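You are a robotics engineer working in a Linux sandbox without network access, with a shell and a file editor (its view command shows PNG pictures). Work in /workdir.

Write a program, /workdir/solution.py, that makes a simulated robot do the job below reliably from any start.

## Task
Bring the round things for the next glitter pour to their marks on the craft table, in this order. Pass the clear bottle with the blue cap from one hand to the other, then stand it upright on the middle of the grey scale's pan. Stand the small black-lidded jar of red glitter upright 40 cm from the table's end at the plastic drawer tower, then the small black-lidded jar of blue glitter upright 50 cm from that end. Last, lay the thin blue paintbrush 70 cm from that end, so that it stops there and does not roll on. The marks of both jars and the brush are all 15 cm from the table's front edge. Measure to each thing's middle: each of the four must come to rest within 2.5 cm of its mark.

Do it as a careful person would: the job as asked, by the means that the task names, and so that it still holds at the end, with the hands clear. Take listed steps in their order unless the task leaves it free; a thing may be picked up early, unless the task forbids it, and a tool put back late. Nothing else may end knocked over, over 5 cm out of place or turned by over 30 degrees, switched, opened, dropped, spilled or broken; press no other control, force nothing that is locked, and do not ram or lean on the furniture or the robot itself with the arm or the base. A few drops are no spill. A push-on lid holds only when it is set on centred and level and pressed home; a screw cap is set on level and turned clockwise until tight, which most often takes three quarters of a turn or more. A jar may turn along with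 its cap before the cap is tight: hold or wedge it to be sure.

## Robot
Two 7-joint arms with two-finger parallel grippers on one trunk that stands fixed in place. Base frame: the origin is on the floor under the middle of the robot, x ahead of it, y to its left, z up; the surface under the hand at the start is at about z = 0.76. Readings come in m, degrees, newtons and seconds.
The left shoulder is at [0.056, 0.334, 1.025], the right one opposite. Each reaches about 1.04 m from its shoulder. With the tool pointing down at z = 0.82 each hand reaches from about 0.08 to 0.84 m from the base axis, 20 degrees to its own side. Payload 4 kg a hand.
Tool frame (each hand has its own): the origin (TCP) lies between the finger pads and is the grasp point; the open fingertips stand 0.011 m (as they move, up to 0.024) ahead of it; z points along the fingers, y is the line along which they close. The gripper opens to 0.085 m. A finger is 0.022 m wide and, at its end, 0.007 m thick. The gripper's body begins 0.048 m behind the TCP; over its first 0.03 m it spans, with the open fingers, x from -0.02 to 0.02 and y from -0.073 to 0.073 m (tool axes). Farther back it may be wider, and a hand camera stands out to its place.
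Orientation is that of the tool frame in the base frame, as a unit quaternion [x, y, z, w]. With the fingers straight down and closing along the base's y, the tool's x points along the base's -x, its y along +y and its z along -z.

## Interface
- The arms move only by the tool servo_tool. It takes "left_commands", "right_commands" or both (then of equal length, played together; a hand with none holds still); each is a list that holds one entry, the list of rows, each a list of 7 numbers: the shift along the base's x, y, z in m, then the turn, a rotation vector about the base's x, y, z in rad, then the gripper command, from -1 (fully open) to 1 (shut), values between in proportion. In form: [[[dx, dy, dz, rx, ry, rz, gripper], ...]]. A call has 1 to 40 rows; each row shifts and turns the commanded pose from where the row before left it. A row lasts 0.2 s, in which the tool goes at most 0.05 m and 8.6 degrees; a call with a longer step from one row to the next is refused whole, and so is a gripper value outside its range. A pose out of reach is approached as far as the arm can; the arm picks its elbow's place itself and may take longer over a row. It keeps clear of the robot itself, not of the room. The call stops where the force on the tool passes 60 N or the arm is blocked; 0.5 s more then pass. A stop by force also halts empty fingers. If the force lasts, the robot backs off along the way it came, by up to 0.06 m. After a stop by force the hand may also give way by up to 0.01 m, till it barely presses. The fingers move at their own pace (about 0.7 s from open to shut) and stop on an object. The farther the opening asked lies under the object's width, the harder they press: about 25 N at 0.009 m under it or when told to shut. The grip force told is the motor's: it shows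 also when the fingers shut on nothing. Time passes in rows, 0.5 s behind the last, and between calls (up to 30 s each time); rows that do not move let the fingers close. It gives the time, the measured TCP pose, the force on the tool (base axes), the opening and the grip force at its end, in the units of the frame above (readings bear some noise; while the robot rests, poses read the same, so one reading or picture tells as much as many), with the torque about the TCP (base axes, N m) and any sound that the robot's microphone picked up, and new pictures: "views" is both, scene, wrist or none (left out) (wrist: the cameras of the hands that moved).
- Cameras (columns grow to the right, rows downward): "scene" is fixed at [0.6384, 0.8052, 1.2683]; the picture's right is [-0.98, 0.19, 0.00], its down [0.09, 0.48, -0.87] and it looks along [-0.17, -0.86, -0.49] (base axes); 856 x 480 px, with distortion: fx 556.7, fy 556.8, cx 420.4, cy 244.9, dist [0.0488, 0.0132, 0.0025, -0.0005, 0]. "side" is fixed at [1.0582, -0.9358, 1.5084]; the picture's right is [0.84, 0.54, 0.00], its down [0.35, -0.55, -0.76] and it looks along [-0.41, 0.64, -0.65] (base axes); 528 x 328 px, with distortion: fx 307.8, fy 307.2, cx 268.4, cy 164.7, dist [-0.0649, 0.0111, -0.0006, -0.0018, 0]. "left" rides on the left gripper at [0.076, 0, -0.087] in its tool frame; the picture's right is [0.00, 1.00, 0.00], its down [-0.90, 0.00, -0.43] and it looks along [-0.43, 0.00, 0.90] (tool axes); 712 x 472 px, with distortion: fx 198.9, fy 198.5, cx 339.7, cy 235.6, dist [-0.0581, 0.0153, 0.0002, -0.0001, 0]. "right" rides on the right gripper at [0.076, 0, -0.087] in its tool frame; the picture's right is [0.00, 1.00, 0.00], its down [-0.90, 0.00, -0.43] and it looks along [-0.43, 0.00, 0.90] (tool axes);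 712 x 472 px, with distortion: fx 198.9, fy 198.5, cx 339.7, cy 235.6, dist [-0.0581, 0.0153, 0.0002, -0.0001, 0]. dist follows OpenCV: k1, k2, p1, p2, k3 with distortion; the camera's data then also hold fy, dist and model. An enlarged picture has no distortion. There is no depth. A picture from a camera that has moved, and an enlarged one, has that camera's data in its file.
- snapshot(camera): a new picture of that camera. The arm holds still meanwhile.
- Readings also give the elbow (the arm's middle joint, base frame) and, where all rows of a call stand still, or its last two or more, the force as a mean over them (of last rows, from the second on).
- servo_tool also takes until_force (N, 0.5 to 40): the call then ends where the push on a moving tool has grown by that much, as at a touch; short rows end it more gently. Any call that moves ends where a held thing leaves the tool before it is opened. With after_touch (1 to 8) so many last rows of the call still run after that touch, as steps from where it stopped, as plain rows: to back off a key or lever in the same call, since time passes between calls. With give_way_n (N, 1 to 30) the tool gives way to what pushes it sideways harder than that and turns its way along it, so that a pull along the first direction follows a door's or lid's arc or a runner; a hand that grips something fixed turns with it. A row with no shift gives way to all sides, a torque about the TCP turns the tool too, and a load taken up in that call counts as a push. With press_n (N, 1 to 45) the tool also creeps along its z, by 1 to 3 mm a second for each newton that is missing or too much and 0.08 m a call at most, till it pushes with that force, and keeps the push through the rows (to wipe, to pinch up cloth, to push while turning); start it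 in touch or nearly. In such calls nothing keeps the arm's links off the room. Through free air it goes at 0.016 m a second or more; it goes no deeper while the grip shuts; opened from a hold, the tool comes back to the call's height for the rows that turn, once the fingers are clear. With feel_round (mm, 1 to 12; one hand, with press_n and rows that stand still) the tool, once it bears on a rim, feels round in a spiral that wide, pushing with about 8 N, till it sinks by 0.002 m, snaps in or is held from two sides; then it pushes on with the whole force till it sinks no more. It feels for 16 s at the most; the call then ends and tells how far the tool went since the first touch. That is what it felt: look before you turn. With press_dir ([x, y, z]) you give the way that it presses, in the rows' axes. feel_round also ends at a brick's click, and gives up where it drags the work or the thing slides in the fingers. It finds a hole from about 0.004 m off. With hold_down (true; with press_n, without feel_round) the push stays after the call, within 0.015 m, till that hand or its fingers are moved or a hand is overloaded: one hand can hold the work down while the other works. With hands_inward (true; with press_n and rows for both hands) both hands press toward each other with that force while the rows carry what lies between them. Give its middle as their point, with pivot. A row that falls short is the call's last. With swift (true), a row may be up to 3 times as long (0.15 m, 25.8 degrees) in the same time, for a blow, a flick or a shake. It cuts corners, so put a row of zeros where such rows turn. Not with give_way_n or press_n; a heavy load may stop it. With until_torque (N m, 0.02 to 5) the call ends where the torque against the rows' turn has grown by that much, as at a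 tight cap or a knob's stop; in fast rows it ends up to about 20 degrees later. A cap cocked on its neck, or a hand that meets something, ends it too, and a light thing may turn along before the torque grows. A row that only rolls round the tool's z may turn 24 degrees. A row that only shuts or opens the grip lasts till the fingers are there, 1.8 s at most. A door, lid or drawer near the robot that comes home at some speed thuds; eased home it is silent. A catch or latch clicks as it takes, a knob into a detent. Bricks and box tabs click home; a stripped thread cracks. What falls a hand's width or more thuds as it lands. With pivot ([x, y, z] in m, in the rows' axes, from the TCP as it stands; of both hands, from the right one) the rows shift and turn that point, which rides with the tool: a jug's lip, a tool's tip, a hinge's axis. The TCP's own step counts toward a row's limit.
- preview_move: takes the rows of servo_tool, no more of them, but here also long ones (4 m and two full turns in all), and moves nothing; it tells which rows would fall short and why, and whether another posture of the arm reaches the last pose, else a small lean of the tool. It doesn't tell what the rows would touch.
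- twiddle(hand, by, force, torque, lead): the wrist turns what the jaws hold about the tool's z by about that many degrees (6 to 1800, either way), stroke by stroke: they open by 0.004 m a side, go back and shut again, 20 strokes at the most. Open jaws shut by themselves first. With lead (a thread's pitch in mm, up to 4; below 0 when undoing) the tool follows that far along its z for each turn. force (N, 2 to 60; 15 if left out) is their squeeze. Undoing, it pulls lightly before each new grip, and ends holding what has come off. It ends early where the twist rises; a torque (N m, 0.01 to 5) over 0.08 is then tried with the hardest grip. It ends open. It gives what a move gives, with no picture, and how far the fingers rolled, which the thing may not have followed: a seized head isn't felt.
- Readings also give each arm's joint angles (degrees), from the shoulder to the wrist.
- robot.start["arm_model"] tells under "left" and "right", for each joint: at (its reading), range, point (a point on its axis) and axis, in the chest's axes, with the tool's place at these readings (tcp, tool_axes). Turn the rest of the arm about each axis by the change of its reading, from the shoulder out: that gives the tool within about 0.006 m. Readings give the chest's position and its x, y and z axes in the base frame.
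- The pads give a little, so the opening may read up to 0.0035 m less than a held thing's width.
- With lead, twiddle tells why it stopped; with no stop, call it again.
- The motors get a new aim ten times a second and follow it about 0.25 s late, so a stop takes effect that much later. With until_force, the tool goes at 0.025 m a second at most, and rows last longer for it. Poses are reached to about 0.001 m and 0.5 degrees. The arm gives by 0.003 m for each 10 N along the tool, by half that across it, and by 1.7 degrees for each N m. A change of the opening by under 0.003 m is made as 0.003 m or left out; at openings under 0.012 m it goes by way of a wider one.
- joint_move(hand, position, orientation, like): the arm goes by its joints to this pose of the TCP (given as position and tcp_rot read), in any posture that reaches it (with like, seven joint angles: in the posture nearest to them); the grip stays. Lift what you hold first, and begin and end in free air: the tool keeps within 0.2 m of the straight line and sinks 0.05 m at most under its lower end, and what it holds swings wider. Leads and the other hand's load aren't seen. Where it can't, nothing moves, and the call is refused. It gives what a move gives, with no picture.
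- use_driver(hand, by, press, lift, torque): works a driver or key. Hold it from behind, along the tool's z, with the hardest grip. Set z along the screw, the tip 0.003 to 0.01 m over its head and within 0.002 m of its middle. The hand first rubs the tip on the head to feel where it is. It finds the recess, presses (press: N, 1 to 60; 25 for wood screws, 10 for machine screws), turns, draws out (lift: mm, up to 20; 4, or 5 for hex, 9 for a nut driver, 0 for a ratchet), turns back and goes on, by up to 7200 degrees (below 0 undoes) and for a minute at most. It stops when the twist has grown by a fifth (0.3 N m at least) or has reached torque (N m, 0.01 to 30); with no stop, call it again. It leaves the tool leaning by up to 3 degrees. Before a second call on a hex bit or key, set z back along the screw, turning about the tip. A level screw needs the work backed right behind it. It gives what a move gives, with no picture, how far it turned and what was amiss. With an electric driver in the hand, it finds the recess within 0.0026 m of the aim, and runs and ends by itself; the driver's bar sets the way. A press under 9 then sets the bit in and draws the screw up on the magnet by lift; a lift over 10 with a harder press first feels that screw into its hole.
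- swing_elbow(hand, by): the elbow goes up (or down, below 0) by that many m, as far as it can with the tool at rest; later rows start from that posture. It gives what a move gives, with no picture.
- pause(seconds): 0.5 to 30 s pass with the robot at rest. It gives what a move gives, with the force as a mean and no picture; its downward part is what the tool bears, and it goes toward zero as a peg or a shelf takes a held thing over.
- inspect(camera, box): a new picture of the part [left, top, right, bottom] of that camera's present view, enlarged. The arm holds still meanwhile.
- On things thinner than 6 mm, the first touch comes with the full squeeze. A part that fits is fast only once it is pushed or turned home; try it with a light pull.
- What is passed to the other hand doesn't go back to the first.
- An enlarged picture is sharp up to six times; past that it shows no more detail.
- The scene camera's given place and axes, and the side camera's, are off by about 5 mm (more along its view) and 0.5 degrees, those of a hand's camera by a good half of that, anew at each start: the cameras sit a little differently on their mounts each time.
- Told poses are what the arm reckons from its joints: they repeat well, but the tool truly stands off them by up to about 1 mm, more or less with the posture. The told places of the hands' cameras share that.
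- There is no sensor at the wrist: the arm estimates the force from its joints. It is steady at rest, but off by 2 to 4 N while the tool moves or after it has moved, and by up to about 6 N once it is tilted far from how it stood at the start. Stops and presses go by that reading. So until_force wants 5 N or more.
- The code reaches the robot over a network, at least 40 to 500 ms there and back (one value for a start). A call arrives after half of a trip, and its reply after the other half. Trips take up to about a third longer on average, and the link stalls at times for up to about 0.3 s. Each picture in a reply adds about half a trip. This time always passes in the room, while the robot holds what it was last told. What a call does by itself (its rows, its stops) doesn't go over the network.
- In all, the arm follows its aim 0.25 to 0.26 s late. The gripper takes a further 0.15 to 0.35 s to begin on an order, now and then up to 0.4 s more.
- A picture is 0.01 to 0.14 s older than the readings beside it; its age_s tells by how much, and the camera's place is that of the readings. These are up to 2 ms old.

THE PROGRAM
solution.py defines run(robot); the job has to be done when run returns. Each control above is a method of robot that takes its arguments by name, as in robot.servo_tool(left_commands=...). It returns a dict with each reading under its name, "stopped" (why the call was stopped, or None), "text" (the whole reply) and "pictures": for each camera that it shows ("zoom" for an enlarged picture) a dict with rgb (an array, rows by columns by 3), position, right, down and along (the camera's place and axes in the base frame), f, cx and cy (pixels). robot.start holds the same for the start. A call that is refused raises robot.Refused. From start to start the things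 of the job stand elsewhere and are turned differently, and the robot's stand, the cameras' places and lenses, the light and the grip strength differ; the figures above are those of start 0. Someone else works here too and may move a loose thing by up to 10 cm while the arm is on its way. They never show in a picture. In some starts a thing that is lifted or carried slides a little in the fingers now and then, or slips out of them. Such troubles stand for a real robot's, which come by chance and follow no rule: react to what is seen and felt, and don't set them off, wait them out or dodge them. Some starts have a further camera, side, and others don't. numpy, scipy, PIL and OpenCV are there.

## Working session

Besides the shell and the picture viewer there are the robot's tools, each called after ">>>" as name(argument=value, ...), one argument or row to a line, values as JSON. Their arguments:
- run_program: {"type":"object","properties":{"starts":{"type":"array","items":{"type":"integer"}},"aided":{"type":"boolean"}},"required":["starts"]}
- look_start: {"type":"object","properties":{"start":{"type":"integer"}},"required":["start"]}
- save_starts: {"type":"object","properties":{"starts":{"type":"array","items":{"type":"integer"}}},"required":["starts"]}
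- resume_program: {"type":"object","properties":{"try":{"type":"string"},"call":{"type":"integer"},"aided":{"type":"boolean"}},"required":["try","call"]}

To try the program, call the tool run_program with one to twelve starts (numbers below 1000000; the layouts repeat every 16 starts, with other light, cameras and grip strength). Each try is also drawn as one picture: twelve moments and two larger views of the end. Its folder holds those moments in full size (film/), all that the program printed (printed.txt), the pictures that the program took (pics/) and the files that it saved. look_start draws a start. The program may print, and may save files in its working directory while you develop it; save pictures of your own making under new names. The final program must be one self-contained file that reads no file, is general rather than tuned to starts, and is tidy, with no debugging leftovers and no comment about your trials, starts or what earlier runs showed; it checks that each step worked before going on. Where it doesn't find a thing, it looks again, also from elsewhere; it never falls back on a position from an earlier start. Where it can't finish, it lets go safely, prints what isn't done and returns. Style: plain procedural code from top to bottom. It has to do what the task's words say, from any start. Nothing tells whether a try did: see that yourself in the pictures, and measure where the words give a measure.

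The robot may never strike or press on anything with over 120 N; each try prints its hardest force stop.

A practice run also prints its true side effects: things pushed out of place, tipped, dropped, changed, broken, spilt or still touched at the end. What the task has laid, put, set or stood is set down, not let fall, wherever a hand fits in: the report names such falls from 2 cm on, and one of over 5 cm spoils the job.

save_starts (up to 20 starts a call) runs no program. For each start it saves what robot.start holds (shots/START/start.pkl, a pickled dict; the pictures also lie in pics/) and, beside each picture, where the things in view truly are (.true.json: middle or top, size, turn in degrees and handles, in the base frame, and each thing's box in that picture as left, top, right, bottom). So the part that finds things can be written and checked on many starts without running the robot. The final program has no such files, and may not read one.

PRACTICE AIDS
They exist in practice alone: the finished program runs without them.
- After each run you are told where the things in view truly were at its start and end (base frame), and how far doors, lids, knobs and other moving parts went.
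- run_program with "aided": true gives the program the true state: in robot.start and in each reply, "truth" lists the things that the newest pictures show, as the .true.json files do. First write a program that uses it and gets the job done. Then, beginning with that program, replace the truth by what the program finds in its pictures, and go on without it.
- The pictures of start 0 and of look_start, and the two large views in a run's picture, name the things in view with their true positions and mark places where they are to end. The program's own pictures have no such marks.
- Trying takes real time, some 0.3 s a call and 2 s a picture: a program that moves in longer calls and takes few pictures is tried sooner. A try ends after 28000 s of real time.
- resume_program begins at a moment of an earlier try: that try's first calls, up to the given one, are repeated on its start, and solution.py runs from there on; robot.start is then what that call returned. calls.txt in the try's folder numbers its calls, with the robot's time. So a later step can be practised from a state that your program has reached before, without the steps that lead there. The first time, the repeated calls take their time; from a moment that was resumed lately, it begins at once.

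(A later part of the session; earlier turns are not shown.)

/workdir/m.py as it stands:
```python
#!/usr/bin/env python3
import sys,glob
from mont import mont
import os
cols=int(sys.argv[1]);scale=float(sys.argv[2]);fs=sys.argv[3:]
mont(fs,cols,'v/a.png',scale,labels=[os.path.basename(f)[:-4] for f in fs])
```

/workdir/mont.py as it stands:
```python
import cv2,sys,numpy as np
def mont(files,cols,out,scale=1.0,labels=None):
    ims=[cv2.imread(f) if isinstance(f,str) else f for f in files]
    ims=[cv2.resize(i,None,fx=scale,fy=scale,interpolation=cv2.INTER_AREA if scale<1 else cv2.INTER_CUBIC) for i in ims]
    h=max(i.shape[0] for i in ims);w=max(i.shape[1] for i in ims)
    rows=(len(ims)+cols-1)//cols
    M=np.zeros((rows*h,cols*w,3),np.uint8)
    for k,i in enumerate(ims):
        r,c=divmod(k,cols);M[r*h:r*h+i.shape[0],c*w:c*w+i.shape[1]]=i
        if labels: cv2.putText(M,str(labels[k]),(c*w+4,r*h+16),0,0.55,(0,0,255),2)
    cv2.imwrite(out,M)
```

>>> run_program(
  starts=[20000,31313,45682,57123,68230,77767,88889,99995,123469,234574,345679,456792],
)

```text
start 20000: the program ran to its end; ended at 219 s after 138 calls; force stops 0; side effects: none; picture: runs/016_start20000/film.png
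truly, at the start (base frame, m): resin bottle middle [0.6, -0.115, 0.834], turned -18.0 degrees; kitchen scale pan top [0.763, 0.27, 0.778], turned -90.0 degrees; red glitter jar middle [0.62, 0.08, 0.784], turned -90.0 degrees; table front strip top [0.49, -0.2, 0.76], turned -90.0 degrees; blue glitter jar middle [0.62, -0.03, 0.784], turned -90.0 degrees; art brush middle [0.506, -0.267, 0.765], turned -90.0 degrees; lid middle [0.6, -0.115, 0.903], turned -18.0 degrees; lid middle [0.57, 0.39, 0.806], turned -90.0 degrees; lid middle [0.62, 0.08, 0.806], turned -90.0 degrees; kitchen scale tare button middle [0.659, 0.215, 0.779], slid to -0.0 (shut 0.0, open 0.002); silver glitter jar middle [0.57, 0.39, 0.784], turned -90.0 degrees; lid middle [0.62, -0.03, 0.806], turned -90.0 degrees; kitchen scale middle [0.745, 0.27, 0.769], turned -90.0 degrees; mixing cup middle [0.7, 0.45, 0.803], turned -90.0 degrees; resin l letter middle [0.719, -0.073, 0.766], turned -90.0 degrees; charm mould left edge middle [0.745, -0.168, 0.762], turned to 0.0 degrees (shut 0.0, open 80.0)
truly, at the end (base frame, m): resin bottle middle [0.759, 0.271, 0.852], turned 140.0 degrees; kitchen scale pan top [0.763, 0.27, 0.778], turned -90.0 degrees; red glitter jar middle [0.509, 0.299, 0.784], turned -96.0 degrees; table front strip top [0.49, -0.2, 0.76], turned -90.0 degrees; blue glitter jar middle [0.509, 0.199, 0.784], turned -88.0 degrees; art brush middle [0.509, -0.001, 0.765], turned -90.0 degrees; lid middle [0.509, 0.299, 0.806], turned -96.0 degrees; lid middle [0.57, 0.39, 0.806], turned -90.0 degrees; lid middle [0.509, 0.199, 0.806], turned -88.0 degrees; silver glitter jar middle [0.57, 0.39, 0.784], turned -90.0 degrees; lid middle [0.759, 0.271, 0.921], turned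 140.0 degrees; stir stick middle [0.484, 0.532, 0.761], turned -94.0 degrees; stir stick middle [0.516, 0.54, 0.761], turned -89.0 degrees; stir stick middle [0.548, 0.532, 0.761], turned -92.0 degrees; mixing cup middle [0.7, 0.45, 0.803], turned -90.0 degrees; kitchen scale tare button middle [0.659, 0.215, 0.779], slid to -0.0 (shut 0.0, open 0.002)
truly, parts that move: kitchen scale tare button slides from 0 (shut) to 2 (open) mm: -0 at the start, -0 to -0 on the way, -0 at the end; charm mould left edge turns from 0 (shut) to 80 (open) degrees: 0 at the start, 0 to 0 on the way, 0 at the end; charm mould right edge turns from 0 (shut) to 80 (open) degrees: -0 at the start, -0 to -0 on the way, -0 at the end; timer dial turns from 0 (shut) to 355 (open) degrees: 0 at the start, 0 to 0 on the way, 0 at the end; letter mould left edge turns from 0 (shut) to 80 (open) degrees: 0 at the start, 0 to 0 on the way, 0 at the end; letter mould right edge turns from 0 (shut) to 80 (open) degrees: 0 at the start, 0 to 0 on the way, 0 at the end
The bottle is 4 mm from its mark.
The red jar is 2 mm from its mark.
The blue jar is 1 mm from its mark.
The brush is 0 mm from its mark.
All four things are at their marks.

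start 31313: the program ran to its end; ended at 248 s after 138 calls; force stops 0; side effects: none; picture: runs/016_start31313/film.png
truly, at the start (base frame, m): resin bottle middle [0.491, -0.306, 0.834], turned -145.0 degrees; kitchen scale pan top [0.713, 0.32, 0.778], turned -90.0 degrees; red glitter jar middle [0.57, 0.13, 0.784], turned -90.0 degrees; table front strip top [0.44, -0.15, 0.76], turned -90.0 degrees; blue glitter jar middle [0.57, 0.02, 0.784], turned -90.0 degrees; art brush middle [0.42, -0.228, 0.765], turned -90.0 degrees; lid middle [0.491, -0.306, 0.903], turned -145.0 degrees; lid middle [0.52, 0.44, 0.806], turned -90.0 degrees; lid middle [0.57, 0.02, 0.806], turned -90.0 degrees; silver glitter jar middle [0.52, 0.44, 0.784], turned -90.0 degrees; charm mould middle [0.695, -0.18, 0.764], turned -90.0 degrees; kitchen scale tare button middle [0.609, 0.265, 0.779], slid to -0.0 (shut 0.0, open 0.002); charm mould left edge middle [0.695, -0.118, 0.762], turned to 0.0 degrees (shut 0.0, open 80.0); charm mould right edge middle [0.695, -0.243, 0.762], turned to -0.0 degrees (shut 0.0, open 80.0); lid middle [0.57, 0.13, 0.806], turned -90.0 degrees; white resin blank middle [0.723, -0.218, 0.765], turned -90.0 degrees
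truly, at the end (base frame, m): resin bottle middle [0.717, 0.32, 0.852], turned 31.0 degrees; kitchen scale pan top [0.713, 0.32, 0.778], turned -90.0 degrees; red glitter jar middle [0.458, 0.356, 0.784], turned -99.0 degrees; table front strip top [0.44, -0.15, 0.76], turned -90.0 degrees; blue glitter jar middle [0.458, 0.255, 0.784], turned -88.0 degrees; art brush middle [0.46, 0.053, 0.765], turned -90.0 degrees; lid middle [0.458, 0.356, 0.806], turned -99.0 degrees; lid middle [0.52, 0.44, 0.806], turned -90.0 degrees; lid middle [0.458, 0.255, 0.806], turned -88.0 degrees; lid middle [0.717, 0.32, 0.921], turned 31.0 degrees; silver glitter jar middle [0.52, 0.44, 0.784], turned -90.0 degrees; kitchen scale tare button middle [0.609, 0.265, 0.779], slid to -0.0 (shut 0.0, open 0.002); mixing cup middle [0.65, 0.5, 0.803], turned -90.0 degrees; coaster mould middle [0.65, -0.435, 0.768], turned -90.0 degrees; kitchen scale middle [0.695, 0.32, 0.769], turned -90.0 degrees; stir stick middle [0.498, 0.582, 0.761], turned -92.0 degrees
truly, parts that move: kitchen scale tare button slides from 0 (shut) to 2 (open) mm: -0 at the start, -0 to -0 on the way, -0 at the end; charm mould left edge turns from 0 (shut) to 80 (open) degrees: 0 at the start, 0 to 0 on the way, 0 at the end; charm mould right edge turns from 0 (shut) to 80 (open) degrees: -0 at the start, -0 to -0 on the way, -0 at the end; timer dial turns from 0 (shut) to 355 (open) degrees: 0 at the start, 0 to 0 on the way, 0 at the end; letter mould left edge turns from 0 (shut) to 80 (open) degrees: 0 at the start, 0 to 0 on the way, 0 at the end; letter mould right edge turns from 0 (shut) to 80 (open) degrees: 0 at the start, 0 to 0 on the way, 0 at the end
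The bottle is 5 mm from its mark.
The red jar is 1 mm from its mark.
The blue jar is 1 mm from its mark.
The brush is 1 mm from its mark.
All four things are at their marks.

start 45682: the program ran to its end; ended at 233 s after 138 calls; force stops 0; side effects: none; picture: runs/016_start45682/film.png
truly, at the start (base frame, m): resin bottle middle [0.498, 0.033, 0.834], turned -73.0 degrees; kitchen scale pan top [0.713, 0.22, 0.778], turned -90.0 degrees; red glitter jar middle [0.57, 0.03, 0.784], turned -90.0 degrees; table front strip top [0.44, -0.25, 0.76], turned -90.0 degrees; blue glitter jar middle [0.57, -0.08, 0.784], turned -90.0 degrees; art brush middle [0.488, -0.305, 0.765], turned -90.0 degrees; lid middle [0.498, 0.033, 0.903], turned -73.0 degrees; lid middle [0.52, 0.34, 0.806], turned -90.0 degrees; lid middle [0.57, -0.08, 0.806], turned -90.0 degrees; kitchen scale tare button middle [0.609, 0.165, 0.779], slid to -0.0 (shut 0.0, open 0.002); silver glitter jar middle [0.52, 0.34, 0.784], turned -90.0 degrees; lid middle [0.57, 0.03, 0.806], turned -90.0 degrees; resin l letter middle [0.669, -0.124, 0.766], turned -90.0 degrees; kitchen scale middle [0.695, 0.22, 0.769], turned -90.0 degrees; mixing cup middle [0.65, 0.4, 0.803], turned -90.0 degrees; letter mould right edge middle [0.694, -0.118, 0.765], turned to 0.0 degrees (shut 0.0, open 80.0)
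truly, at the end (base frame, m): resin bottle middle [0.715, 0.219, 0.852], turned 71.0 degrees; kitchen scale pan top [0.713, 0.22, 0.778], turned -90.0 degrees; red glitter jar middle [0.459, 0.251, 0.784], turned -90.0 degrees; table front strip top [0.44, -0.25, 0.76], turned -90.0 degrees; blue glitter jar middle [0.458, 0.152, 0.784], turned -82.0 degrees; art brush middle [0.456, -0.048, 0.765], turned -90.0 degrees; lid middle [0.52, 0.34, 0.806], turned -90.0 degrees; lid middle [0.459, 0.251, 0.806], turned -90.0 degrees; silver glitter jar middle [0.52, 0.34, 0.784], turned -90.0 degrees; lid middle [0.715, 0.219, 0.921], turned 71.0 degrees; mixing cup middle [0.65, 0.4, 0.803], turned -90.0 degrees; lid middle [0.458, 0.152, 0.806], turned -82.0 degrees; stir stick middle [0.498, 0.482, 0.761], turned -92.0 degrees; stir stick middle [0.434, 0.482, 0.761], turned -94.0 degrees; stir stick middle [0.466, 0.49, 0.761], turned -89.0 degrees; stir stick middle [0.53, 0.49, 0.761], turned -87.0 degrees
truly, parts that move: kitchen scale tare button slides from 0 (shut) to 2 (open) mm: -0 at the start, -0 to -0 on the way, -0 at the end; letter mould right edge turns from 0 (shut) to 80 (open) degrees: 0 at the start, 0 to 0 on the way, 0 at the end; charm mould left edge turns from 0 (shut) to 80 (open) degrees: 0 at the start, 0 to 0 on the way, 0 at the end; timer dial turns from 0 (shut) to 355 (open) degrees: 0 at the start, 0 to 0 on the way, 0 at the end; letter mould left edge turns from 0 (shut) to 80 (open) degrees: 0 at the start, 0 to 0 on the way, 0 at the end; charm mould right edge turns from 0 (shut) to 80 (open) degrees: -0 at the start, -0 to -0 on the way, -0 at the end
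The bottle is 4 mm from its mark.
The red jar is 2 mm from its mark.
The blue jar is 1 mm from its mark.
The brush is 1 mm from its mark.
All four things are at their marks.

start 57123: the program ran to its end; ended at 227 s after 135 calls; force stops 0; side effects: none; picture: runs/016_start57123/film.png
truly, at the start (base frame, m): resin bottle middle [0.448, -0.201, 0.834], turned -164.0 degrees; kitchen scale pan top [0.813, 0.32, 0.778], turned -90.0 degrees; red glitter jar middle [0.67, 0.13, 0.784], turned -90.0 degrees; table front strip top [0.54, -0.15, 0.76], turned -90.0 degrees; blue glitter jar middle [0.67, 0.02, 0.784], turned -90.0 degrees; art brush middle [0.578, -0.195, 0.765], turned -90.0 degrees; lid middle [0.448, -0.201, 0.903], turned -164.0 degrees; lid middle [0.67, 0.02, 0.806], turned -90.0 degrees; lid middle [0.62, 0.44, 0.806], turned -90.0 degrees; lid middle [0.67, 0.13, 0.806], turned -90.0 degrees; silver glitter jar middle [0.62, 0.44, 0.784], turned -90.0 degrees; charm mould middle [0.795, -0.18, 0.764], turned -90.0 degrees; charm mould left edge middle [0.795, -0.118, 0.762], turned to 0.0 degrees (shut 0.0, open 80.0); kitchen scale tare button middle [0.709, 0.265, 0.779], slid to -0.0 (shut 0.0, open 0.002); resin l letter middle [0.769, -0.024, 0.766], turned -90.0 degrees; charm mould right edge middle [0.795, -0.243, 0.762], turned to -0.0 degrees (shut 0.0, open 80.0)
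truly, at the end (base frame, m): resin bottle middle [0.808, 0.316, 0.852], turned -3.0 degrees; kitchen scale pan top [0.813, 0.32, 0.778], turned -90.0 degrees; red glitter jar middle [0.56, 0.349, 0.784], turned -102.0 degrees; table front strip top [0.54, -0.15, 0.76], turned -90.0 degrees; blue glitter jar middle [0.557, 0.249, 0.784], turned -93.0 degrees; art brush middle [0.558, 0.051, 0.765], turned -90.0 degrees; lid middle [0.56, 0.349, 0.806], turned -102.0 degrees; lid middle [0.557, 0.249, 0.806], turned -93.0 degrees; lid middle [0.62, 0.44, 0.806], turned -90.0 degrees; silver glitter jar middle [0.62, 0.44, 0.784], turned -90.0 degrees; lid middle [0.808, 0.316, 0.921], turned -3.0 degrees; stir stick middle [0.534, 0.582, 0.761], turned -94.0 degrees; kitchen scale tare button middle [0.709, 0.265, 0.779], slid to -0.0 (shut 0.0, open 0.002); stir stick middle [0.566, 0.59, 0.761], turned -89.0 degrees; stir stick middle [0.598, 0.582, 0.761], turned -92.0 degrees; mixing cup middle [0.75, 0.5, 0.803], turned -90.0 degrees
truly, parts that move: charm mould left edge turns from 0 (shut) to 80 (open) degrees: 0 at the start, 0 to 0 on the way, 0 at the end; kitchen scale tare button slides from 0 (shut) to 2 (open) mm: -0 at the start, -0 to -0 on the way, -0 at the end; charm mould right edge turns from 0 (shut) to 80 (open) degrees: -0 at the start, -0 to -0 on the way, -0 at the end; timer dial turns from 0 (shut) to 355 (open) degrees: 0 at the start, 0 to 0 on the way, 0 at the end; letter mould left edge turns from 0 (shut) to 80 (open) degrees: 0 at the start, 0 to 0 on the way, 0 at the end; letter mould right edge turns from 0 (shut) to 80 (open) degrees: 0 at the start, 0 to 0 on the way, 0 at the end
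The bottle is 6 mm from its mark.
The red jar is 3 mm from its mark.
The blue jar is 1 mm from its mark.
The brush is 2 mm from its mark.
All four things are at their marks.

start 68230: the program ran to its end; ended at 216 s after 137 calls; force stops 0; side effects: none; picture: runs/016_start68230/film.png
truly, at the start (base frame, m): resin bottle middle [0.604, -0.124, 0.834], turned -32.0 degrees; kitchen scale pan top [0.813, 0.27, 0.778], turned -90.0 degrees; red glitter jar middle [0.67, 0.08, 0.784], turned -90.0 degrees; table front strip top [0.54, -0.2, 0.76], turned -90.0 degrees; blue glitter jar middle [0.67, -0.03, 0.784], turned -90.0 degrees; art brush middle [0.544, -0.244, 0.765], turned -90.0 degrees; lid middle [0.604, -0.124, 0.903], turned -32.0 degrees; lid middle [0.67, -0.03, 0.806], turned -90.0 degrees; lid middle [0.62, 0.39, 0.806], turned -90.0 degrees; silver glitter jar middle [0.62, 0.39, 0.784], turned -90.0 degrees; lid middle [0.67, 0.08, 0.806], turned -90.0 degrees; kitchen scale tare button middle [0.709, 0.215, 0.779], slid to -0.0 (shut 0.0, open 0.002); resin l letter middle [0.769, -0.074, 0.766], turned -90.0 degrees; charm mould left edge middle [0.795, -0.168, 0.762], turned to 0.0 degrees (shut 0.0, open 80.0); charm mould middle [0.795, -0.23, 0.764], turned -90.0 degrees; letter mould right edge middle [0.794, -0.068, 0.765], turned to 0.0 degrees (shut 0.0, open 80.0)
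truly, at the end (base frame, m): resin bottle middle [0.818, 0.269, 0.852], turned 126.0 degrees; kitchen scale pan top [0.813, 0.27, 0.778], turned -90.0 degrees; red glitter jar middle [0.559, 0.304, 0.784], turned -98.0 degrees; table front strip top [0.54, -0.2, 0.76], turned -90.0 degrees; blue glitter jar middle [0.559, 0.203, 0.784], turned -89.0 degrees; art brush middle [0.559, 0.003, 0.765], turned -90.0 degrees; lid middle [0.559, 0.304, 0.806], turned -98.0 degrees; lid middle [0.62, 0.39, 0.806], turned -90.0 degrees; lid middle [0.559, 0.203, 0.806], turned -89.0 degrees; silver glitter jar middle [0.62, 0.39, 0.784], turned -90.0 degrees; stir stick middle [0.534, 0.532, 0.761], turned -94.0 degrees; stir stick middle [0.566, 0.54, 0.761], turned -89.0 degrees; stir stick middle [0.598, 0.532, 0.761], turned -92.0 degrees; timer dial middle [0.465, 0.64, 0.808], turned to 0.0 degrees (shut 0.0, open 355.0); lid middle [0.818, 0.269, 0.921], turned 126.0 degrees; stir stick middle [0.63, 0.54, 0.761], turned -87.0 degrees
truly, parts that move: kitchen scale tare button slides from 0 (shut) to 2 (open) mm: -0 at the start, -0 to -0 on the way, -0 at the end; charm mould left edge turns from 0 (shut) to 80 (open) degrees: 0 at the start, 0 to 0 on the way, 0 at the end; letter mould right edge turns from 0 (shut) to 80 (open) degrees: 0 at the start, 0 to 0 on the way, 0 at the end; timer dial turns from 0 (shut) to 355 (open) degrees: 0 at the start, 0 to 0 on the way, 0 at the end; letter mould left edge turns from 0 (shut) to 80 (open) degrees: 0 at the start, 0 to 0 on the way, 0 at the end; charm mould right edge turns from 0 (shut) to 80 (open) degrees: -0 at the start, -0 to -0 on the way, -0 at the end
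The bottle is 6 mm from its mark.
The red jar is 1 mm from its mark.
The blue jar is 1 mm from its mark.
The brush is 2 mm from its mark.
All four things are at their marks.

start 77767: the program ran to its end; ended at 232 s after 144 calls; force stops 0; side effects: none; picture: runs/016_start77767/film.png
truly, at the start (base frame, m): resin bottle middle [0.529, -0.243, 0.834], turned -86.0 degrees; kitchen scale pan top [0.713, 0.27, 0.778], turned -90.0 degrees; red glitter jar middle [0.57, 0.08, 0.784], turned -90.0 degrees; table front strip top [0.44, -0.2, 0.76], turned -90.0 degrees; blue glitter jar middle [0.57, -0.03, 0.784], turned -90.0 degrees; art brush middle [0.47, -0.265, 0.765], turned -90.0 degrees; lid middle [0.529, -0.243, 0.903], turned -86.0 degrees; lid middle [0.57, -0.03, 0.806], turned -90.0 degrees; resin l letter middle [0.669, -0.073, 0.766], turned -90.0 degrees; lid middle [0.57, 0.08, 0.806], turned -90.0 degrees; charm mould left edge middle [0.695, -0.168, 0.762], turned to 0.0 degrees (shut 0.0, open 80.0); letter mould right edge middle [0.694, -0.068, 0.765], turned to 0.0 degrees (shut 0.0, open 80.0); charm mould middle [0.695, -0.23, 0.764], turned -90.0 degrees; round flag charm middle [0.722, -0.188, 0.765], turned -90.0 degrees; letter mould middle [0.695, 0.0, 0.765], turned -90.0 degrees; charm mould right edge middle [0.695, -0.293, 0.762], turned to -0.0 degrees (shut 0.0, open 80.0)
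truly, at the end (base frame, m): resin bottle middle [0.713, 0.267, 0.852], turned 83.0 degrees; kitchen scale pan top [0.713, 0.27, 0.778], turned -90.0 degrees; red glitter jar middle [0.456, 0.304, 0.784], turned -94.0 degrees; table front strip top [0.44, -0.2, 0.76], turned -90.0 degrees; blue glitter jar middle [0.457, 0.203, 0.784], turned -85.0 degrees; art brush middle [0.458, 0.002, 0.764], turned -89.0 degrees; lid middle [0.456, 0.304, 0.806], turned -94.0 degrees; lid middle [0.52, 0.39, 0.806], turned -90.0 degrees; lid middle [0.713, 0.267, 0.921], turned 83.0 degrees; silver glitter jar middle [0.52, 0.39, 0.784], turned -90.0 degrees; lid middle [0.457, 0.203, 0.806], turned -85.0 degrees; mixing cup middle [0.65, 0.45, 0.803], turned -90.0 degrees; kitchen scale tare button middle [0.609, 0.215, 0.779], slid to -0.0 (shut 0.0, open 0.002); stir stick middle [0.498, 0.532, 0.761], turned -92.0 degrees; stir stick middle [0.434, 0.532, 0.761], turned -94.0 degrees; stir stick middle [0.466, 0.54, 0.761], turned -89.0 degrees
truly, parts that move: charm mould left edge turns from 0 (shut) to 80 (open) degrees: 0 at the start, 0 to 0 on the way, 0 at the end; letter mould right edge turns from 0 (shut) to 80 (open) degrees: 0 at the start, 0 to 0 on the way, 0 at the end; charm mould right edge turns from 0 (shut) to 80 (open) degrees: -0 at the start, -0 to -0 on the way, -0 at the end; kitchen scale tare button slides from 0 (shut) to 2 (open) mm: -0 at the start, -0 to -0 on the way, -0 at the end; timer dial turns from 0 (shut) to 355 (open) degrees: 0 at the start, 0 to 0 on the way, 0 at the end; letter mould left edge turns from 0 (shut) to 80 (open) degrees: 0 at the start, 0 to 0 on the way, 0 at the end
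The bottle is 5 mm from its mark.
The red jar is 0 mm from its mark.
The blue jar is 1 mm from its mark.
The brush is 0 mm from its mark.
All four things are at their marks.

start 88889: the program ran to its end; ended at 216 s after 137 calls; force stops 0; side effects: none; picture: runs/016_start88889/film.png
truly, at the start (base frame, m): resin bottle middle [0.591, -0.119, 0.834], turned -32.0 degrees; kitchen scale pan top [0.813, 0.22, 0.778], turned -90.0 degrees; red glitter jar middle [0.67, 0.03, 0.784], turned -90.0 degrees; table front strip top [0.54, -0.25, 0.76], turned -90.0 degrees; blue glitter jar middle [0.67, -0.08, 0.784], turned -90.0 degrees; art brush middle [0.594, -0.291, 0.765], turned -90.0 degrees; lid middle [0.591, -0.119, 0.903], turned -32.0 degrees; lid middle [0.67, -0.08, 0.806], turned -90.0 degrees; lid middle [0.62, 0.34, 0.806], turned -90.0 degrees; lid middle [0.67, 0.03, 0.806], turned -90.0 degrees; silver glitter jar middle [0.62, 0.34, 0.784], turned -90.0 degrees; kitchen scale tare button middle [0.709, 0.165, 0.779], slid to -0.0 (shut 0.0, open 0.002); resin l letter middle [0.769, -0.124, 0.766], turned -90.0 degrees; stir stick middle [0.534, 0.482, 0.761], turned -94.0 degrees
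truly, at the end (base frame, m): resin bottle middle [0.816, 0.217, 0.852], turned 125.0 degrees; kitchen scale pan top [0.813, 0.22, 0.778], turned -90.0 degrees; red glitter jar middle [0.558, 0.254, 0.784], turned -93.0 degrees; table front strip top [0.54, -0.25, 0.76], turned -90.0 degrees; blue glitter jar middle [0.559, 0.153, 0.784], turned -86.0 degrees; art brush middle [0.559, -0.049, 0.765], turned -90.0 degrees; lid middle [0.558, 0.254, 0.806], turned -93.0 degrees; lid middle [0.62, 0.34, 0.806], turned -90.0 degrees; silver glitter jar middle [0.62, 0.34, 0.784], turned -90.0 degrees; stir stick middle [0.534, 0.482, 0.761], turned -94.0 degrees; lid middle [0.559, 0.153, 0.806], turned -86.0 degrees; timer dial middle [0.465, 0.59, 0.808], turned to 0.0 degrees (shut 0.0, open 355.0); stir stick middle [0.566, 0.49, 0.761], turned -89.0 degrees; stir stick middle [0.598, 0.482, 0.761], turned -92.0 degrees; stir stick middle [0.63, 0.49, 0.761], turned -87.0 degrees; kitchen timer middle [0.465, 0.59, 0.777], turned -90.0 degrees
truly, parts that move: kitchen scale tare button slides from 0 (shut) to 2 (open) mm: -0 at the start, -0 to -0 on the way, -0 at the end; timer dial turns from 0 (shut) to 355 (open) degrees: 0 at the start, 0 to 0 on the way, 0 at the end; letter mould left edge turns from 0 (shut) to 80 (open) degrees: 0 at the start, 0 to 0 on the way, 0 at the end; letter mould right edge turns from 0 (shut) to 80 (open) degrees: 0 at the start, 0 to 0 on the way, 0 at the end; charm mould left edge turns from 0 (shut) to 80 (open) degrees: 0 at the start, 0 to 0 on the way, 0 at the end; charm mould right edge turns from 0 (shut) to 80 (open) degrees: -0 at the start, -0 to -0 on the way, -0 at the end
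The bottle is 4 mm from its mark.
The red jar is 0 mm from its mark.
The blue jar is 1 mm from its mark.
The brush is 1 mm from its mark.
All four things are at their marks.

start 99995: the program ran to its end; ended at 210 s after 137 calls; force stops 0; side effects: none; picture: runs/016_start99995/film.png
truly, at the start (base frame, m): resin bottle middle [0.55, -0.264, 0.834], turned 141.0 degrees; kitchen scale pan top [0.763, 0.22, 0.778], turned -90.0 degrees; red glitter jar middle [0.62, 0.03, 0.784], turned -90.0 degrees; table front strip top [0.49, -0.25, 0.76], turned -90.0 degrees; blue glitter jar middle [0.62, -0.08, 0.784], turned -90.0 degrees; art brush middle [0.48, -0.31, 0.765], turned -90.0 degrees; lid middle [0.55, -0.264, 0.903], turned 141.0 degrees; lid middle [0.62, -0.08, 0.806], turned -90.0 degrees; resin l letter middle [0.719, -0.124, 0.766], turned -90.0 degrees; lid middle [0.62, 0.03, 0.806], turned -90.0 degrees; charm mould left edge middle [0.745, -0.218, 0.762], turned to 0.0 degrees (shut 0.0, open 80.0); charm mould middle [0.745, -0.28, 0.764], turned -90.0 degrees; letter mould right edge middle [0.744, -0.118, 0.765], turned to 0.0 degrees (shut 0.0, open 80.0); round flag charm middle [0.772, -0.238, 0.765], turned -90.0 degrees; lid middle [0.57, 0.34, 0.806], turned -90.0 degrees; charm mould right edge middle [0.745, -0.343, 0.762], turned to -0.0 degrees (shut 0.0, open 80.0)
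truly, at the end (base frame, m): resin bottle middle [0.764, 0.219, 0.852], turned -45.0 degrees; kitchen scale pan top [0.763, 0.22, 0.778], turned -90.0 degrees; red glitter jar middle [0.508, 0.254, 0.784], turned -92.0 degrees; table front strip top [0.49, -0.25, 0.76], turned -90.0 degrees; blue glitter jar middle [0.51, 0.152, 0.784], turned -82.0 degrees; art brush middle [0.507, -0.05, 0.765], turned -90.0 degrees; lid middle [0.57, 0.34, 0.806], turned -90.0 degrees; lid middle [0.508, 0.254, 0.806], turned -92.0 degrees; silver glitter jar middle [0.57, 0.34, 0.784], turned -90.0 degrees; stir stick middle [0.484, 0.482, 0.761], turned -94.0 degrees; lid middle [0.51, 0.152, 0.806], turned -82.0 degrees; stir stick middle [0.516, 0.49, 0.761], turned -89.0 degrees; stir stick middle [0.548, 0.482, 0.761], turned -92.0 degrees; lid middle [0.764, 0.219, 0.921], turned -45.0 degrees; timer dial middle [0.415, 0.59, 0.808], turned to 0.0 degrees (shut 0.0, open 355.0); stir stick middle [0.58, 0.49, 0.761], turned -87.0 degrees
truly, parts that move: charm mould left edge turns from 0 (shut) to 80 (open) degrees: 0 at the start, 0 to 0 on the way, 0 at the end; letter mould right edge turns from 0 (shut) to 80 (open) degrees: 0 at the start, 0 to 0 on the way, 0 at the end; charm mould right edge turns from 0 (shut) to 80 (open) degrees: -0 at the start, -0 to -0 on the way, -0 at the end; timer dial turns from 0 (shut) to 355 (open) degrees: 0 at the start, 0 to 0 on the way, 0 at the end; kitchen scale tare button slides from 0 (shut) to 2 (open) mm: -0 at the start, -0 to -0 on the way, -0 at the end; letter mould left edge turns from 0 (shut) to 80 (open) degrees: 0 at the start, 0 to 0 on the way, 0 at the end
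The bottle is 3 mm from its mark.
The red jar is 0 mm from its mark.
The blue jar is 4 mm from its mark.
The brush is 1 mm from its mark.
All four things are at their marks.

start 123469: the program ran to its end; ended at 230 s after 140 calls; force stops 0; side effects: none; picture: runs/016_start123469/film.png
truly, at the start (base frame, m): resin bottle middle [0.566, -0.327, 0.834], turned -66.0 degrees; kitchen scale pan top [0.713, 0.27, 0.778], turned -90.0 degrees; red glitter jar middle [0.57, 0.08, 0.784], turned -90.0 degrees; table front strip top [0.44, -0.2, 0.76], turned -90.0 degrees; blue glitter jar middle [0.57, -0.03, 0.784], turned -90.0 degrees; art brush middle [0.411, -0.265, 0.765], turned -90.0 degrees; lid middle [0.566, -0.327, 0.903], turned -66.0 degrees; lid middle [0.57, -0.03, 0.806], turned -90.0 degrees; lid middle [0.57, 0.08, 0.806], turned -90.0 degrees; kitchen scale tare button middle [0.609, 0.215, 0.779], slid to -0.0 (shut 0.0, open 0.002); lid middle [0.52, 0.39, 0.806], turned -90.0 degrees; charm mould middle [0.695, -0.23, 0.764], turned -90.0 degrees; charm mould left edge middle [0.695, -0.168, 0.762], turned to 0.0 degrees (shut 0.0, open 80.0); resin l letter middle [0.669, -0.073, 0.766], turned -90.0 degrees; charm mould right edge middle [0.695, -0.293, 0.762], turned to -0.0 degrees (shut 0.0, open 80.0); silver glitter jar middle [0.52, 0.39, 0.784], turned -90.0 degrees
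truly, at the end (base frame, m): resin bottle middle [0.713, 0.269, 0.852], turned 113.0 degrees; kitchen scale pan top [0.713, 0.27, 0.778], turned -90.0 degrees; red glitter jar middle [0.457, 0.301, 0.784], turned -93.0 degrees; table front strip top [0.44, -0.2, 0.76], turned -90.0 degrees; blue glitter jar middle [0.458, 0.2, 0.784], turned -84.0 degrees; art brush middle [0.458, -0.001, 0.765], turned -90.0 degrees; lid middle [0.52, 0.39, 0.806], turned -90.0 degrees; lid middle [0.457, 0.301, 0.806], turned -93.0 degrees; lid middle [0.713, 0.269, 0.921], turned 113.0 degrees; silver glitter jar middle [0.52, 0.39, 0.784], turned -90.0 degrees; lid middle [0.458, 0.2, 0.806], turned -84.0 degrees; mixing cup middle [0.65, 0.45, 0.803], turned -90.0 degrees; kitchen scale tare button middle [0.609, 0.215, 0.779], slid to -0.0 (shut 0.0, open 0.002); stir stick middle [0.498, 0.532, 0.761], turned -92.0 degrees; stir stick middle [0.434, 0.532, 0.761], turned -94.0 degrees; stir stick middle [0.466, 0.54, 0.761], turned -89.0 degrees
truly, parts that move: kitchen scale tare button slides from 0 (shut) to 2 (open) mm: -0 at the start, -0 to -0 on the way, -0 at the end; charm mould left edge turns from 0 (shut) to 80 (open) degrees: 0 at the start, 0 to 0 on the way, 0 at the end; charm mould right edge turns from 0 (shut) to 80 (open) degrees: -0 at the start, -0 to -0 on the way, -0 at the end; timer dial turns from 0 (shut) to 355 (open) degrees: 0 at the start, 0 to 0 on the way, 0 at the end; letter mould left edge turns from 0 (shut) to 80 (open) degrees: 0 at the start, 0 to 0 on the way, 0 at the end; letter mould right edge turns from 0 (shut) to 80 (open) degrees: 0 at the start, 0 to 0 on the way, 0 at the end
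The bottle is 4 mm from its mark.
The red jar is 1 mm from its mark.
The blue jar is 1 mm from its mark.
The brush is 0 mm from its mark.
All four things are at their marks.

start 234574: the program ran to its end; ended at 244 s after 138 calls; force stops 0; side effects: none; picture: runs/016_start234574/film.png
truly, at the start (base frame, m): resin bottle middle [0.657, -0.158, 0.834], turned 23.0 degrees; kitchen scale pan top [0.813, 0.32, 0.778], turned -90.0 degrees; red glitter jar middle [0.67, 0.13, 0.784], turned -90.0 degrees; table front strip top [0.54, -0.15, 0.76], turned -90.0 degrees; blue glitter jar middle [0.67, 0.02, 0.784], turned -90.0 degrees; art brush middle [0.558, -0.225, 0.765], turned -90.0 degrees; lid middle [0.657, -0.158, 0.903], turned 23.0 degrees; lid middle [0.62, 0.44, 0.806], turned -90.0 degrees; silver glitter jar middle [0.62, 0.44, 0.784], turned -90.0 degrees; lid middle [0.67, 0.02, 0.806], turned -90.0 degrees; kitchen scale tare button middle [0.709, 0.265, 0.779], slid to -0.0 (shut 0.0, open 0.002); lid middle [0.67, 0.13, 0.806], turned -90.0 degrees; stir stick middle [0.534, 0.582, 0.761], turned -94.0 degrees; stir stick middle [0.566, 0.59, 0.761], turned -89.0 degrees; stir stick middle [0.598, 0.582, 0.761], turned -92.0 degrees; mixing cup middle [0.75, 0.5, 0.803], turned -90.0 degrees
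truly, at the end (base frame, m): resin bottle middle [0.814, 0.319, 0.852], turned -169.0 degrees; kitchen scale pan top [0.813, 0.32, 0.778], turned -90.0 degrees; red glitter jar middle [0.556, 0.353, 0.784], turned -102.0 degrees; table front strip top [0.54, -0.15, 0.76], turned -90.0 degrees; blue glitter jar middle [0.554, 0.253, 0.784], turned -92.0 degrees; art brush middle [0.559, 0.051, 0.765], turned -90.0 degrees; lid middle [0.556, 0.353, 0.806], turned -102.0 degrees; lid middle [0.554, 0.253, 0.806], turned -92.0 degrees; lid middle [0.62, 0.44, 0.806], turned -90.0 degrees; silver glitter jar middle [0.62, 0.44, 0.784], turned -90.0 degrees; lid middle [0.814, 0.319, 0.921], turned -169.0 degrees; stir stick middle [0.534, 0.582, 0.761], turned -94.0 degrees; kitchen scale tare button middle [0.709, 0.265, 0.779], slid to -0.0 (shut 0.0, open 0.002); stir stick middle [0.566, 0.59, 0.761], turned -89.0 degrees; stir stick middle [0.598, 0.582, 0.761], turned -92.0 degrees; mixing cup middle [0.75, 0.5, 0.803], turned -90.0 degrees
truly, parts that move: kitchen scale tare button slides from 0 (shut) to 2 (open) mm: -0 at the start, -0 to -0 on the way, -0 at the end; charm mould left edge turns from 0 (shut) to 80 (open) degrees: 0 at the start, 0 to 0 on the way, 0 at the end; letter mould right edge turns from 0 (shut) to 80 (open) degrees: 0 at the start, 0 to 0 on the way, 0 at the end; charm mould right edge turns from 0 (shut) to 80 (open) degrees: -0 at the start, -0 to -0 on the way, -0 at the end; timer dial turns from 0 (shut) to 355 (open) degrees: 0 at the start, 0 to 0 on the way, 0 at the end; letter mould left edge turns from 0 (shut) to 80 (open) degrees: 0 at the start, 0 to 0 on the way, 0 at the end
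The bottle is 3 mm from its mark.
The red jar is 1 mm from its mark.
The blue jar is 2 mm from its mark.
The brush is 1 mm from its mark.
All four things are at their marks.

start 345679: the program ran to its end; ended at 278 s after 173 calls; force stops 0; side effects: none; picture: runs/016_start345679/film.png
truly, at the start (base frame, m): resin bottle middle [0.394, -0.067, 0.834], turned -20.0 degrees; kitchen scale pan top [0.763, 0.32, 0.778], turned -90.0 degrees; red glitter jar middle [0.62, 0.13, 0.784], turned -90.0 degrees; table front strip top [0.49, -0.15, 0.76], turned -90.0 degrees; blue glitter jar middle [0.62, 0.02, 0.784], turned -90.0 degrees; art brush middle [0.539, -0.227, 0.765], turned -90.0 degrees; lid middle [0.394, -0.067, 0.903], turned -20.0 degrees; lid middle [0.62, 0.02, 0.806], turned -90.0 degrees; lid middle [0.57, 0.44, 0.806], turned -90.0 degrees; resin l letter middle [0.719, -0.024, 0.766], turned -90.0 degrees; charm mould left edge middle [0.745, -0.118, 0.762], turned to 0.0 degrees (shut 0.0, open 80.0); charm mould middle [0.745, -0.18, 0.764], turned -90.0 degrees; lid middle [0.62, 0.13, 0.806], turned -90.0 degrees; silver glitter jar middle [0.57, 0.44, 0.784], turned -90.0 degrees; letter mould right edge middle [0.744, -0.018, 0.765], turned to 0.0 degrees (shut 0.0, open 80.0); round flag charm middle [0.772, -0.138, 0.765], turned -90.0 degrees
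truly, at the end (base frame, m): resin bottle middle [0.765, 0.315, 0.852], turned 122.0 degrees; kitchen scale pan top [0.763, 0.32, 0.778], turned -90.0 degrees; red glitter jar middle [0.506, 0.354, 0.784], turned -100.0 degrees; table front strip top [0.49, -0.15, 0.76], turned -90.0 degrees; blue glitter jar middle [0.503, 0.255, 0.784], turned -89.0 degrees; art brush middle [0.506, 0.051, 0.765], turned -89.0 degrees; lid middle [0.506, 0.354, 0.806], turned -100.0 degrees; lid middle [0.503, 0.255, 0.806], turned -89.0 degrees; lid middle [0.57, 0.44, 0.806], turned -90.0 degrees; silver glitter jar middle [0.57, 0.44, 0.784], turned -90.0 degrees; lid middle [0.765, 0.315, 0.921], turned 122.0 degrees; kitchen scale tare button middle [0.659, 0.265, 0.779], slid to -0.0 (shut 0.0, open 0.002); mixing cup middle [0.7, 0.5, 0.803], turned -90.0 degrees; stir stick middle [0.484, 0.582, 0.761], turned -94.0 degrees; stir stick middle [0.516, 0.59, 0.761], turned -89.0 degrees; stir stick middle [0.548, 0.582, 0.761], turned -92.0 degrees
truly, parts that move: charm mould left edge turns from 0 (shut) to 80 (open) degrees: 0 at the start, 0 to 0 on the way, 0 at the end; letter mould right edge turns from 0 (shut) to 80 (open) degrees: 0 at the start, 0 to 0 on the way, 0 at the end; kitchen scale tare button slides from 0 (shut) to 2 (open) mm: -0 at the start, -0 to -0 on the way, -0 at the end; timer dial turns from 0 (shut) to 355 (open) degrees: 0 at the start, 0 to 0 on the way, 0 at the end; letter mould left edge turns from 0 (shut) to 80 (open) degrees: 0 at the start, 0 to 0 on the way, 0 at the end; charm mould right edge turns from 0 (shut) to 80 (open) degrees: -0 at the start, -0 to -0 on the way, -0 at the end
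The bottle is 6 mm from its mark.
The red jar is 2 mm from its mark.
The blue jar is 3 mm from its mark.
Setback with the brush: it has slipped from the right hand.
Setback with the brush: it is not to be seen under the hand.
The brush is 0 mm from its mark.
All four things are at their marks.

start 456792: the program ran to its end; ended at 220 s after 136 calls; force stops 0; side effects: none; picture: runs/016_start456792/film.png
truly, at the start (base frame, m): resin bottle middle [0.444, -0.067, 0.834], turned 17.0 degrees; kitchen scale pan top [0.813, 0.27, 0.778], turned -90.0 degrees; red glitter jar middle [0.67, 0.08, 0.784], turned -90.0 degrees; table front strip top [0.54, -0.2, 0.76], turned -90.0 degrees; blue glitter jar middle [0.67, -0.03, 0.784], turned -90.0 degrees; art brush middle [0.539, -0.245, 0.765], turned -90.0 degrees; lid middle [0.444, -0.067, 0.903], turned 17.0 degrees; lid middle [0.67, 0.08, 0.806], turned -90.0 degrees; lid middle [0.67, -0.03, 0.806], turned -90.0 degrees; lid middle [0.62, 0.39, 0.806], turned -90.0 degrees; silver glitter jar middle [0.62, 0.39, 0.784], turned -90.0 degrees; kitchen scale tare button middle [0.709, 0.215, 0.779], slid to -0.0 (shut 0.0, open 0.002)
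truly, at the end (base frame, m): resin bottle middle [0.811, 0.269, 0.852], turned 162.0 degrees; kitchen scale pan top [0.813, 0.27, 0.778], turned -90.0 degrees; red glitter jar middle [0.558, 0.304, 0.784], turned -97.0 degrees; table front strip top [0.54, -0.2, 0.76], turned -90.0 degrees; blue glitter jar middle [0.559, 0.202, 0.784], turned -90.0 degrees; art brush middle [0.559, 0.0, 0.765], turned -90.0 degrees; lid middle [0.558, 0.304, 0.806], turned -97.0 degrees; lid middle [0.62, 0.39, 0.806], turned -90.0 degrees; lid middle [0.559, 0.202, 0.806], turned -90.0 degrees; silver glitter jar middle [0.62, 0.39, 0.784], turned -90.0 degrees; stir stick middle [0.534, 0.532, 0.761], turned -94.0 degrees; stir stick middle [0.566, 0.54, 0.761], turned -89.0 degrees; stir stick middle [0.598, 0.532, 0.761], turned -92.0 degrees; lid middle [0.811, 0.269, 0.921], turned 162.0 degrees; timer dial middle [0.465, 0.64, 0.808], turned to 0.0 degrees (shut 0.0, open 355.0); stir stick middle [0.63, 0.54, 0.761], turned -87.0 degrees
truly, parts that move: kitchen scale tare button slides from 0 (shut) to 2 (open) mm: -0 at the start, -0 to -0 on the way, -0 at the end; timer dial turns from 0 (shut) to 355 (open) degrees: 0 at the start, 0 to 0 on the way, 0 at the end; letter mould left edge turns from 0 (shut) to 80 (open) degrees: 0 at the start, 0 to 0 on the way, 0 at the end; charm mould left edge turns from 0 (shut) to 80 (open) degrees: 0 at the start, 0 to 0 on the way, 0 at the end; letter mould right edge turns from 0 (shut) to 80 (open) degrees: 0 at the start, 0 to 0 on the way, 0 at the end; charm mould right edge turns from 0 (shut) to 80 (open) degrees: -0 at the start, -0 to -0 on the way, -0 at the end
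The bottle is 2 mm from its mark.
The red jar is 1 mm from its mark.
The blue jar is 1 mm from its mark.
The brush is 1 mm from its mark.
All four things are at their marks.
```

```bash
cd /workdir && cmp main.py solution.py && cmp solution.py runs/016_start345679/solution.py && echo same; ls runs/016_start345679/pics/*right.png | tail -12 | xargs -n1 basename | tr '\n' ' '; echo; ls runs/016_start77767/pics/*right.png | tail -8 | xargs -n1 basename | tr '\n' ' '; python3 m.py 4 0.45 $(ls runs/016_start345679/pics/*right.png | tail -9 | head -8) $(ls runs/016_start77767/pics/*right.png | tail -7 | head -4)
```

```text
same
137_right.png 143_right.png 145_right.png 147_right.png 159_right.png 165_right.png 167_right.png 176_right.png 182_right.png 184_right.png 186_right.png 196_right.png 
138_right.png 143_right.png 146_right.png 149_right.png 151_right.png 153_right.png 155_right.png 166_right.png 
```

View /workdir/v/a.png

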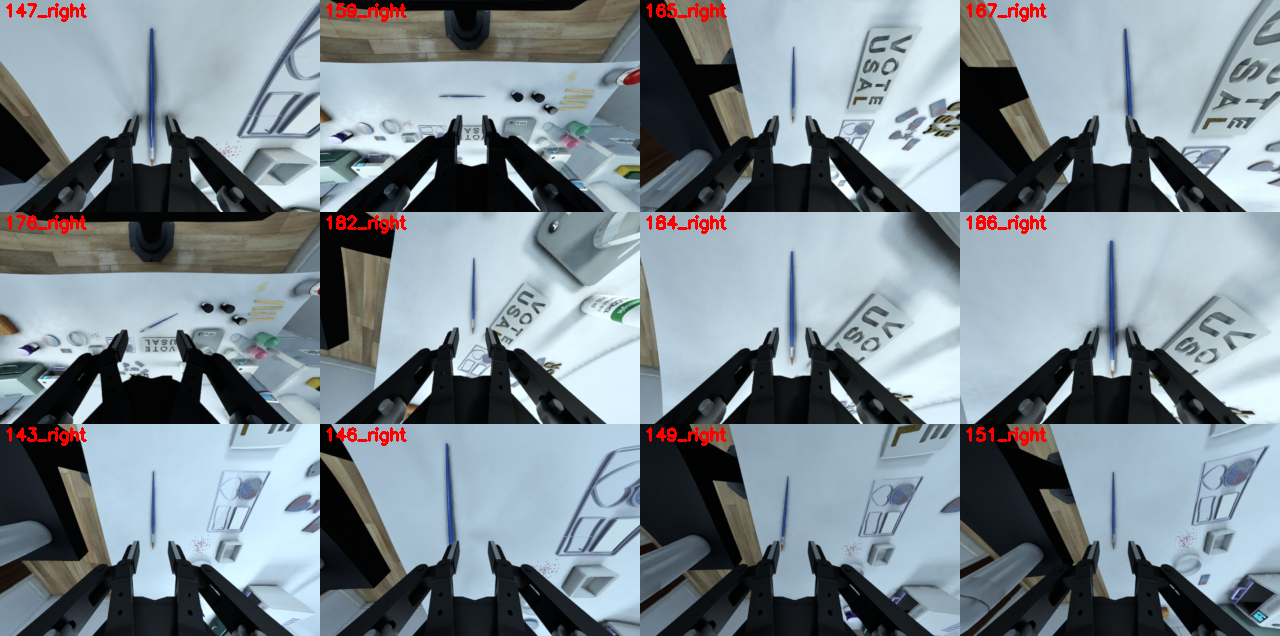

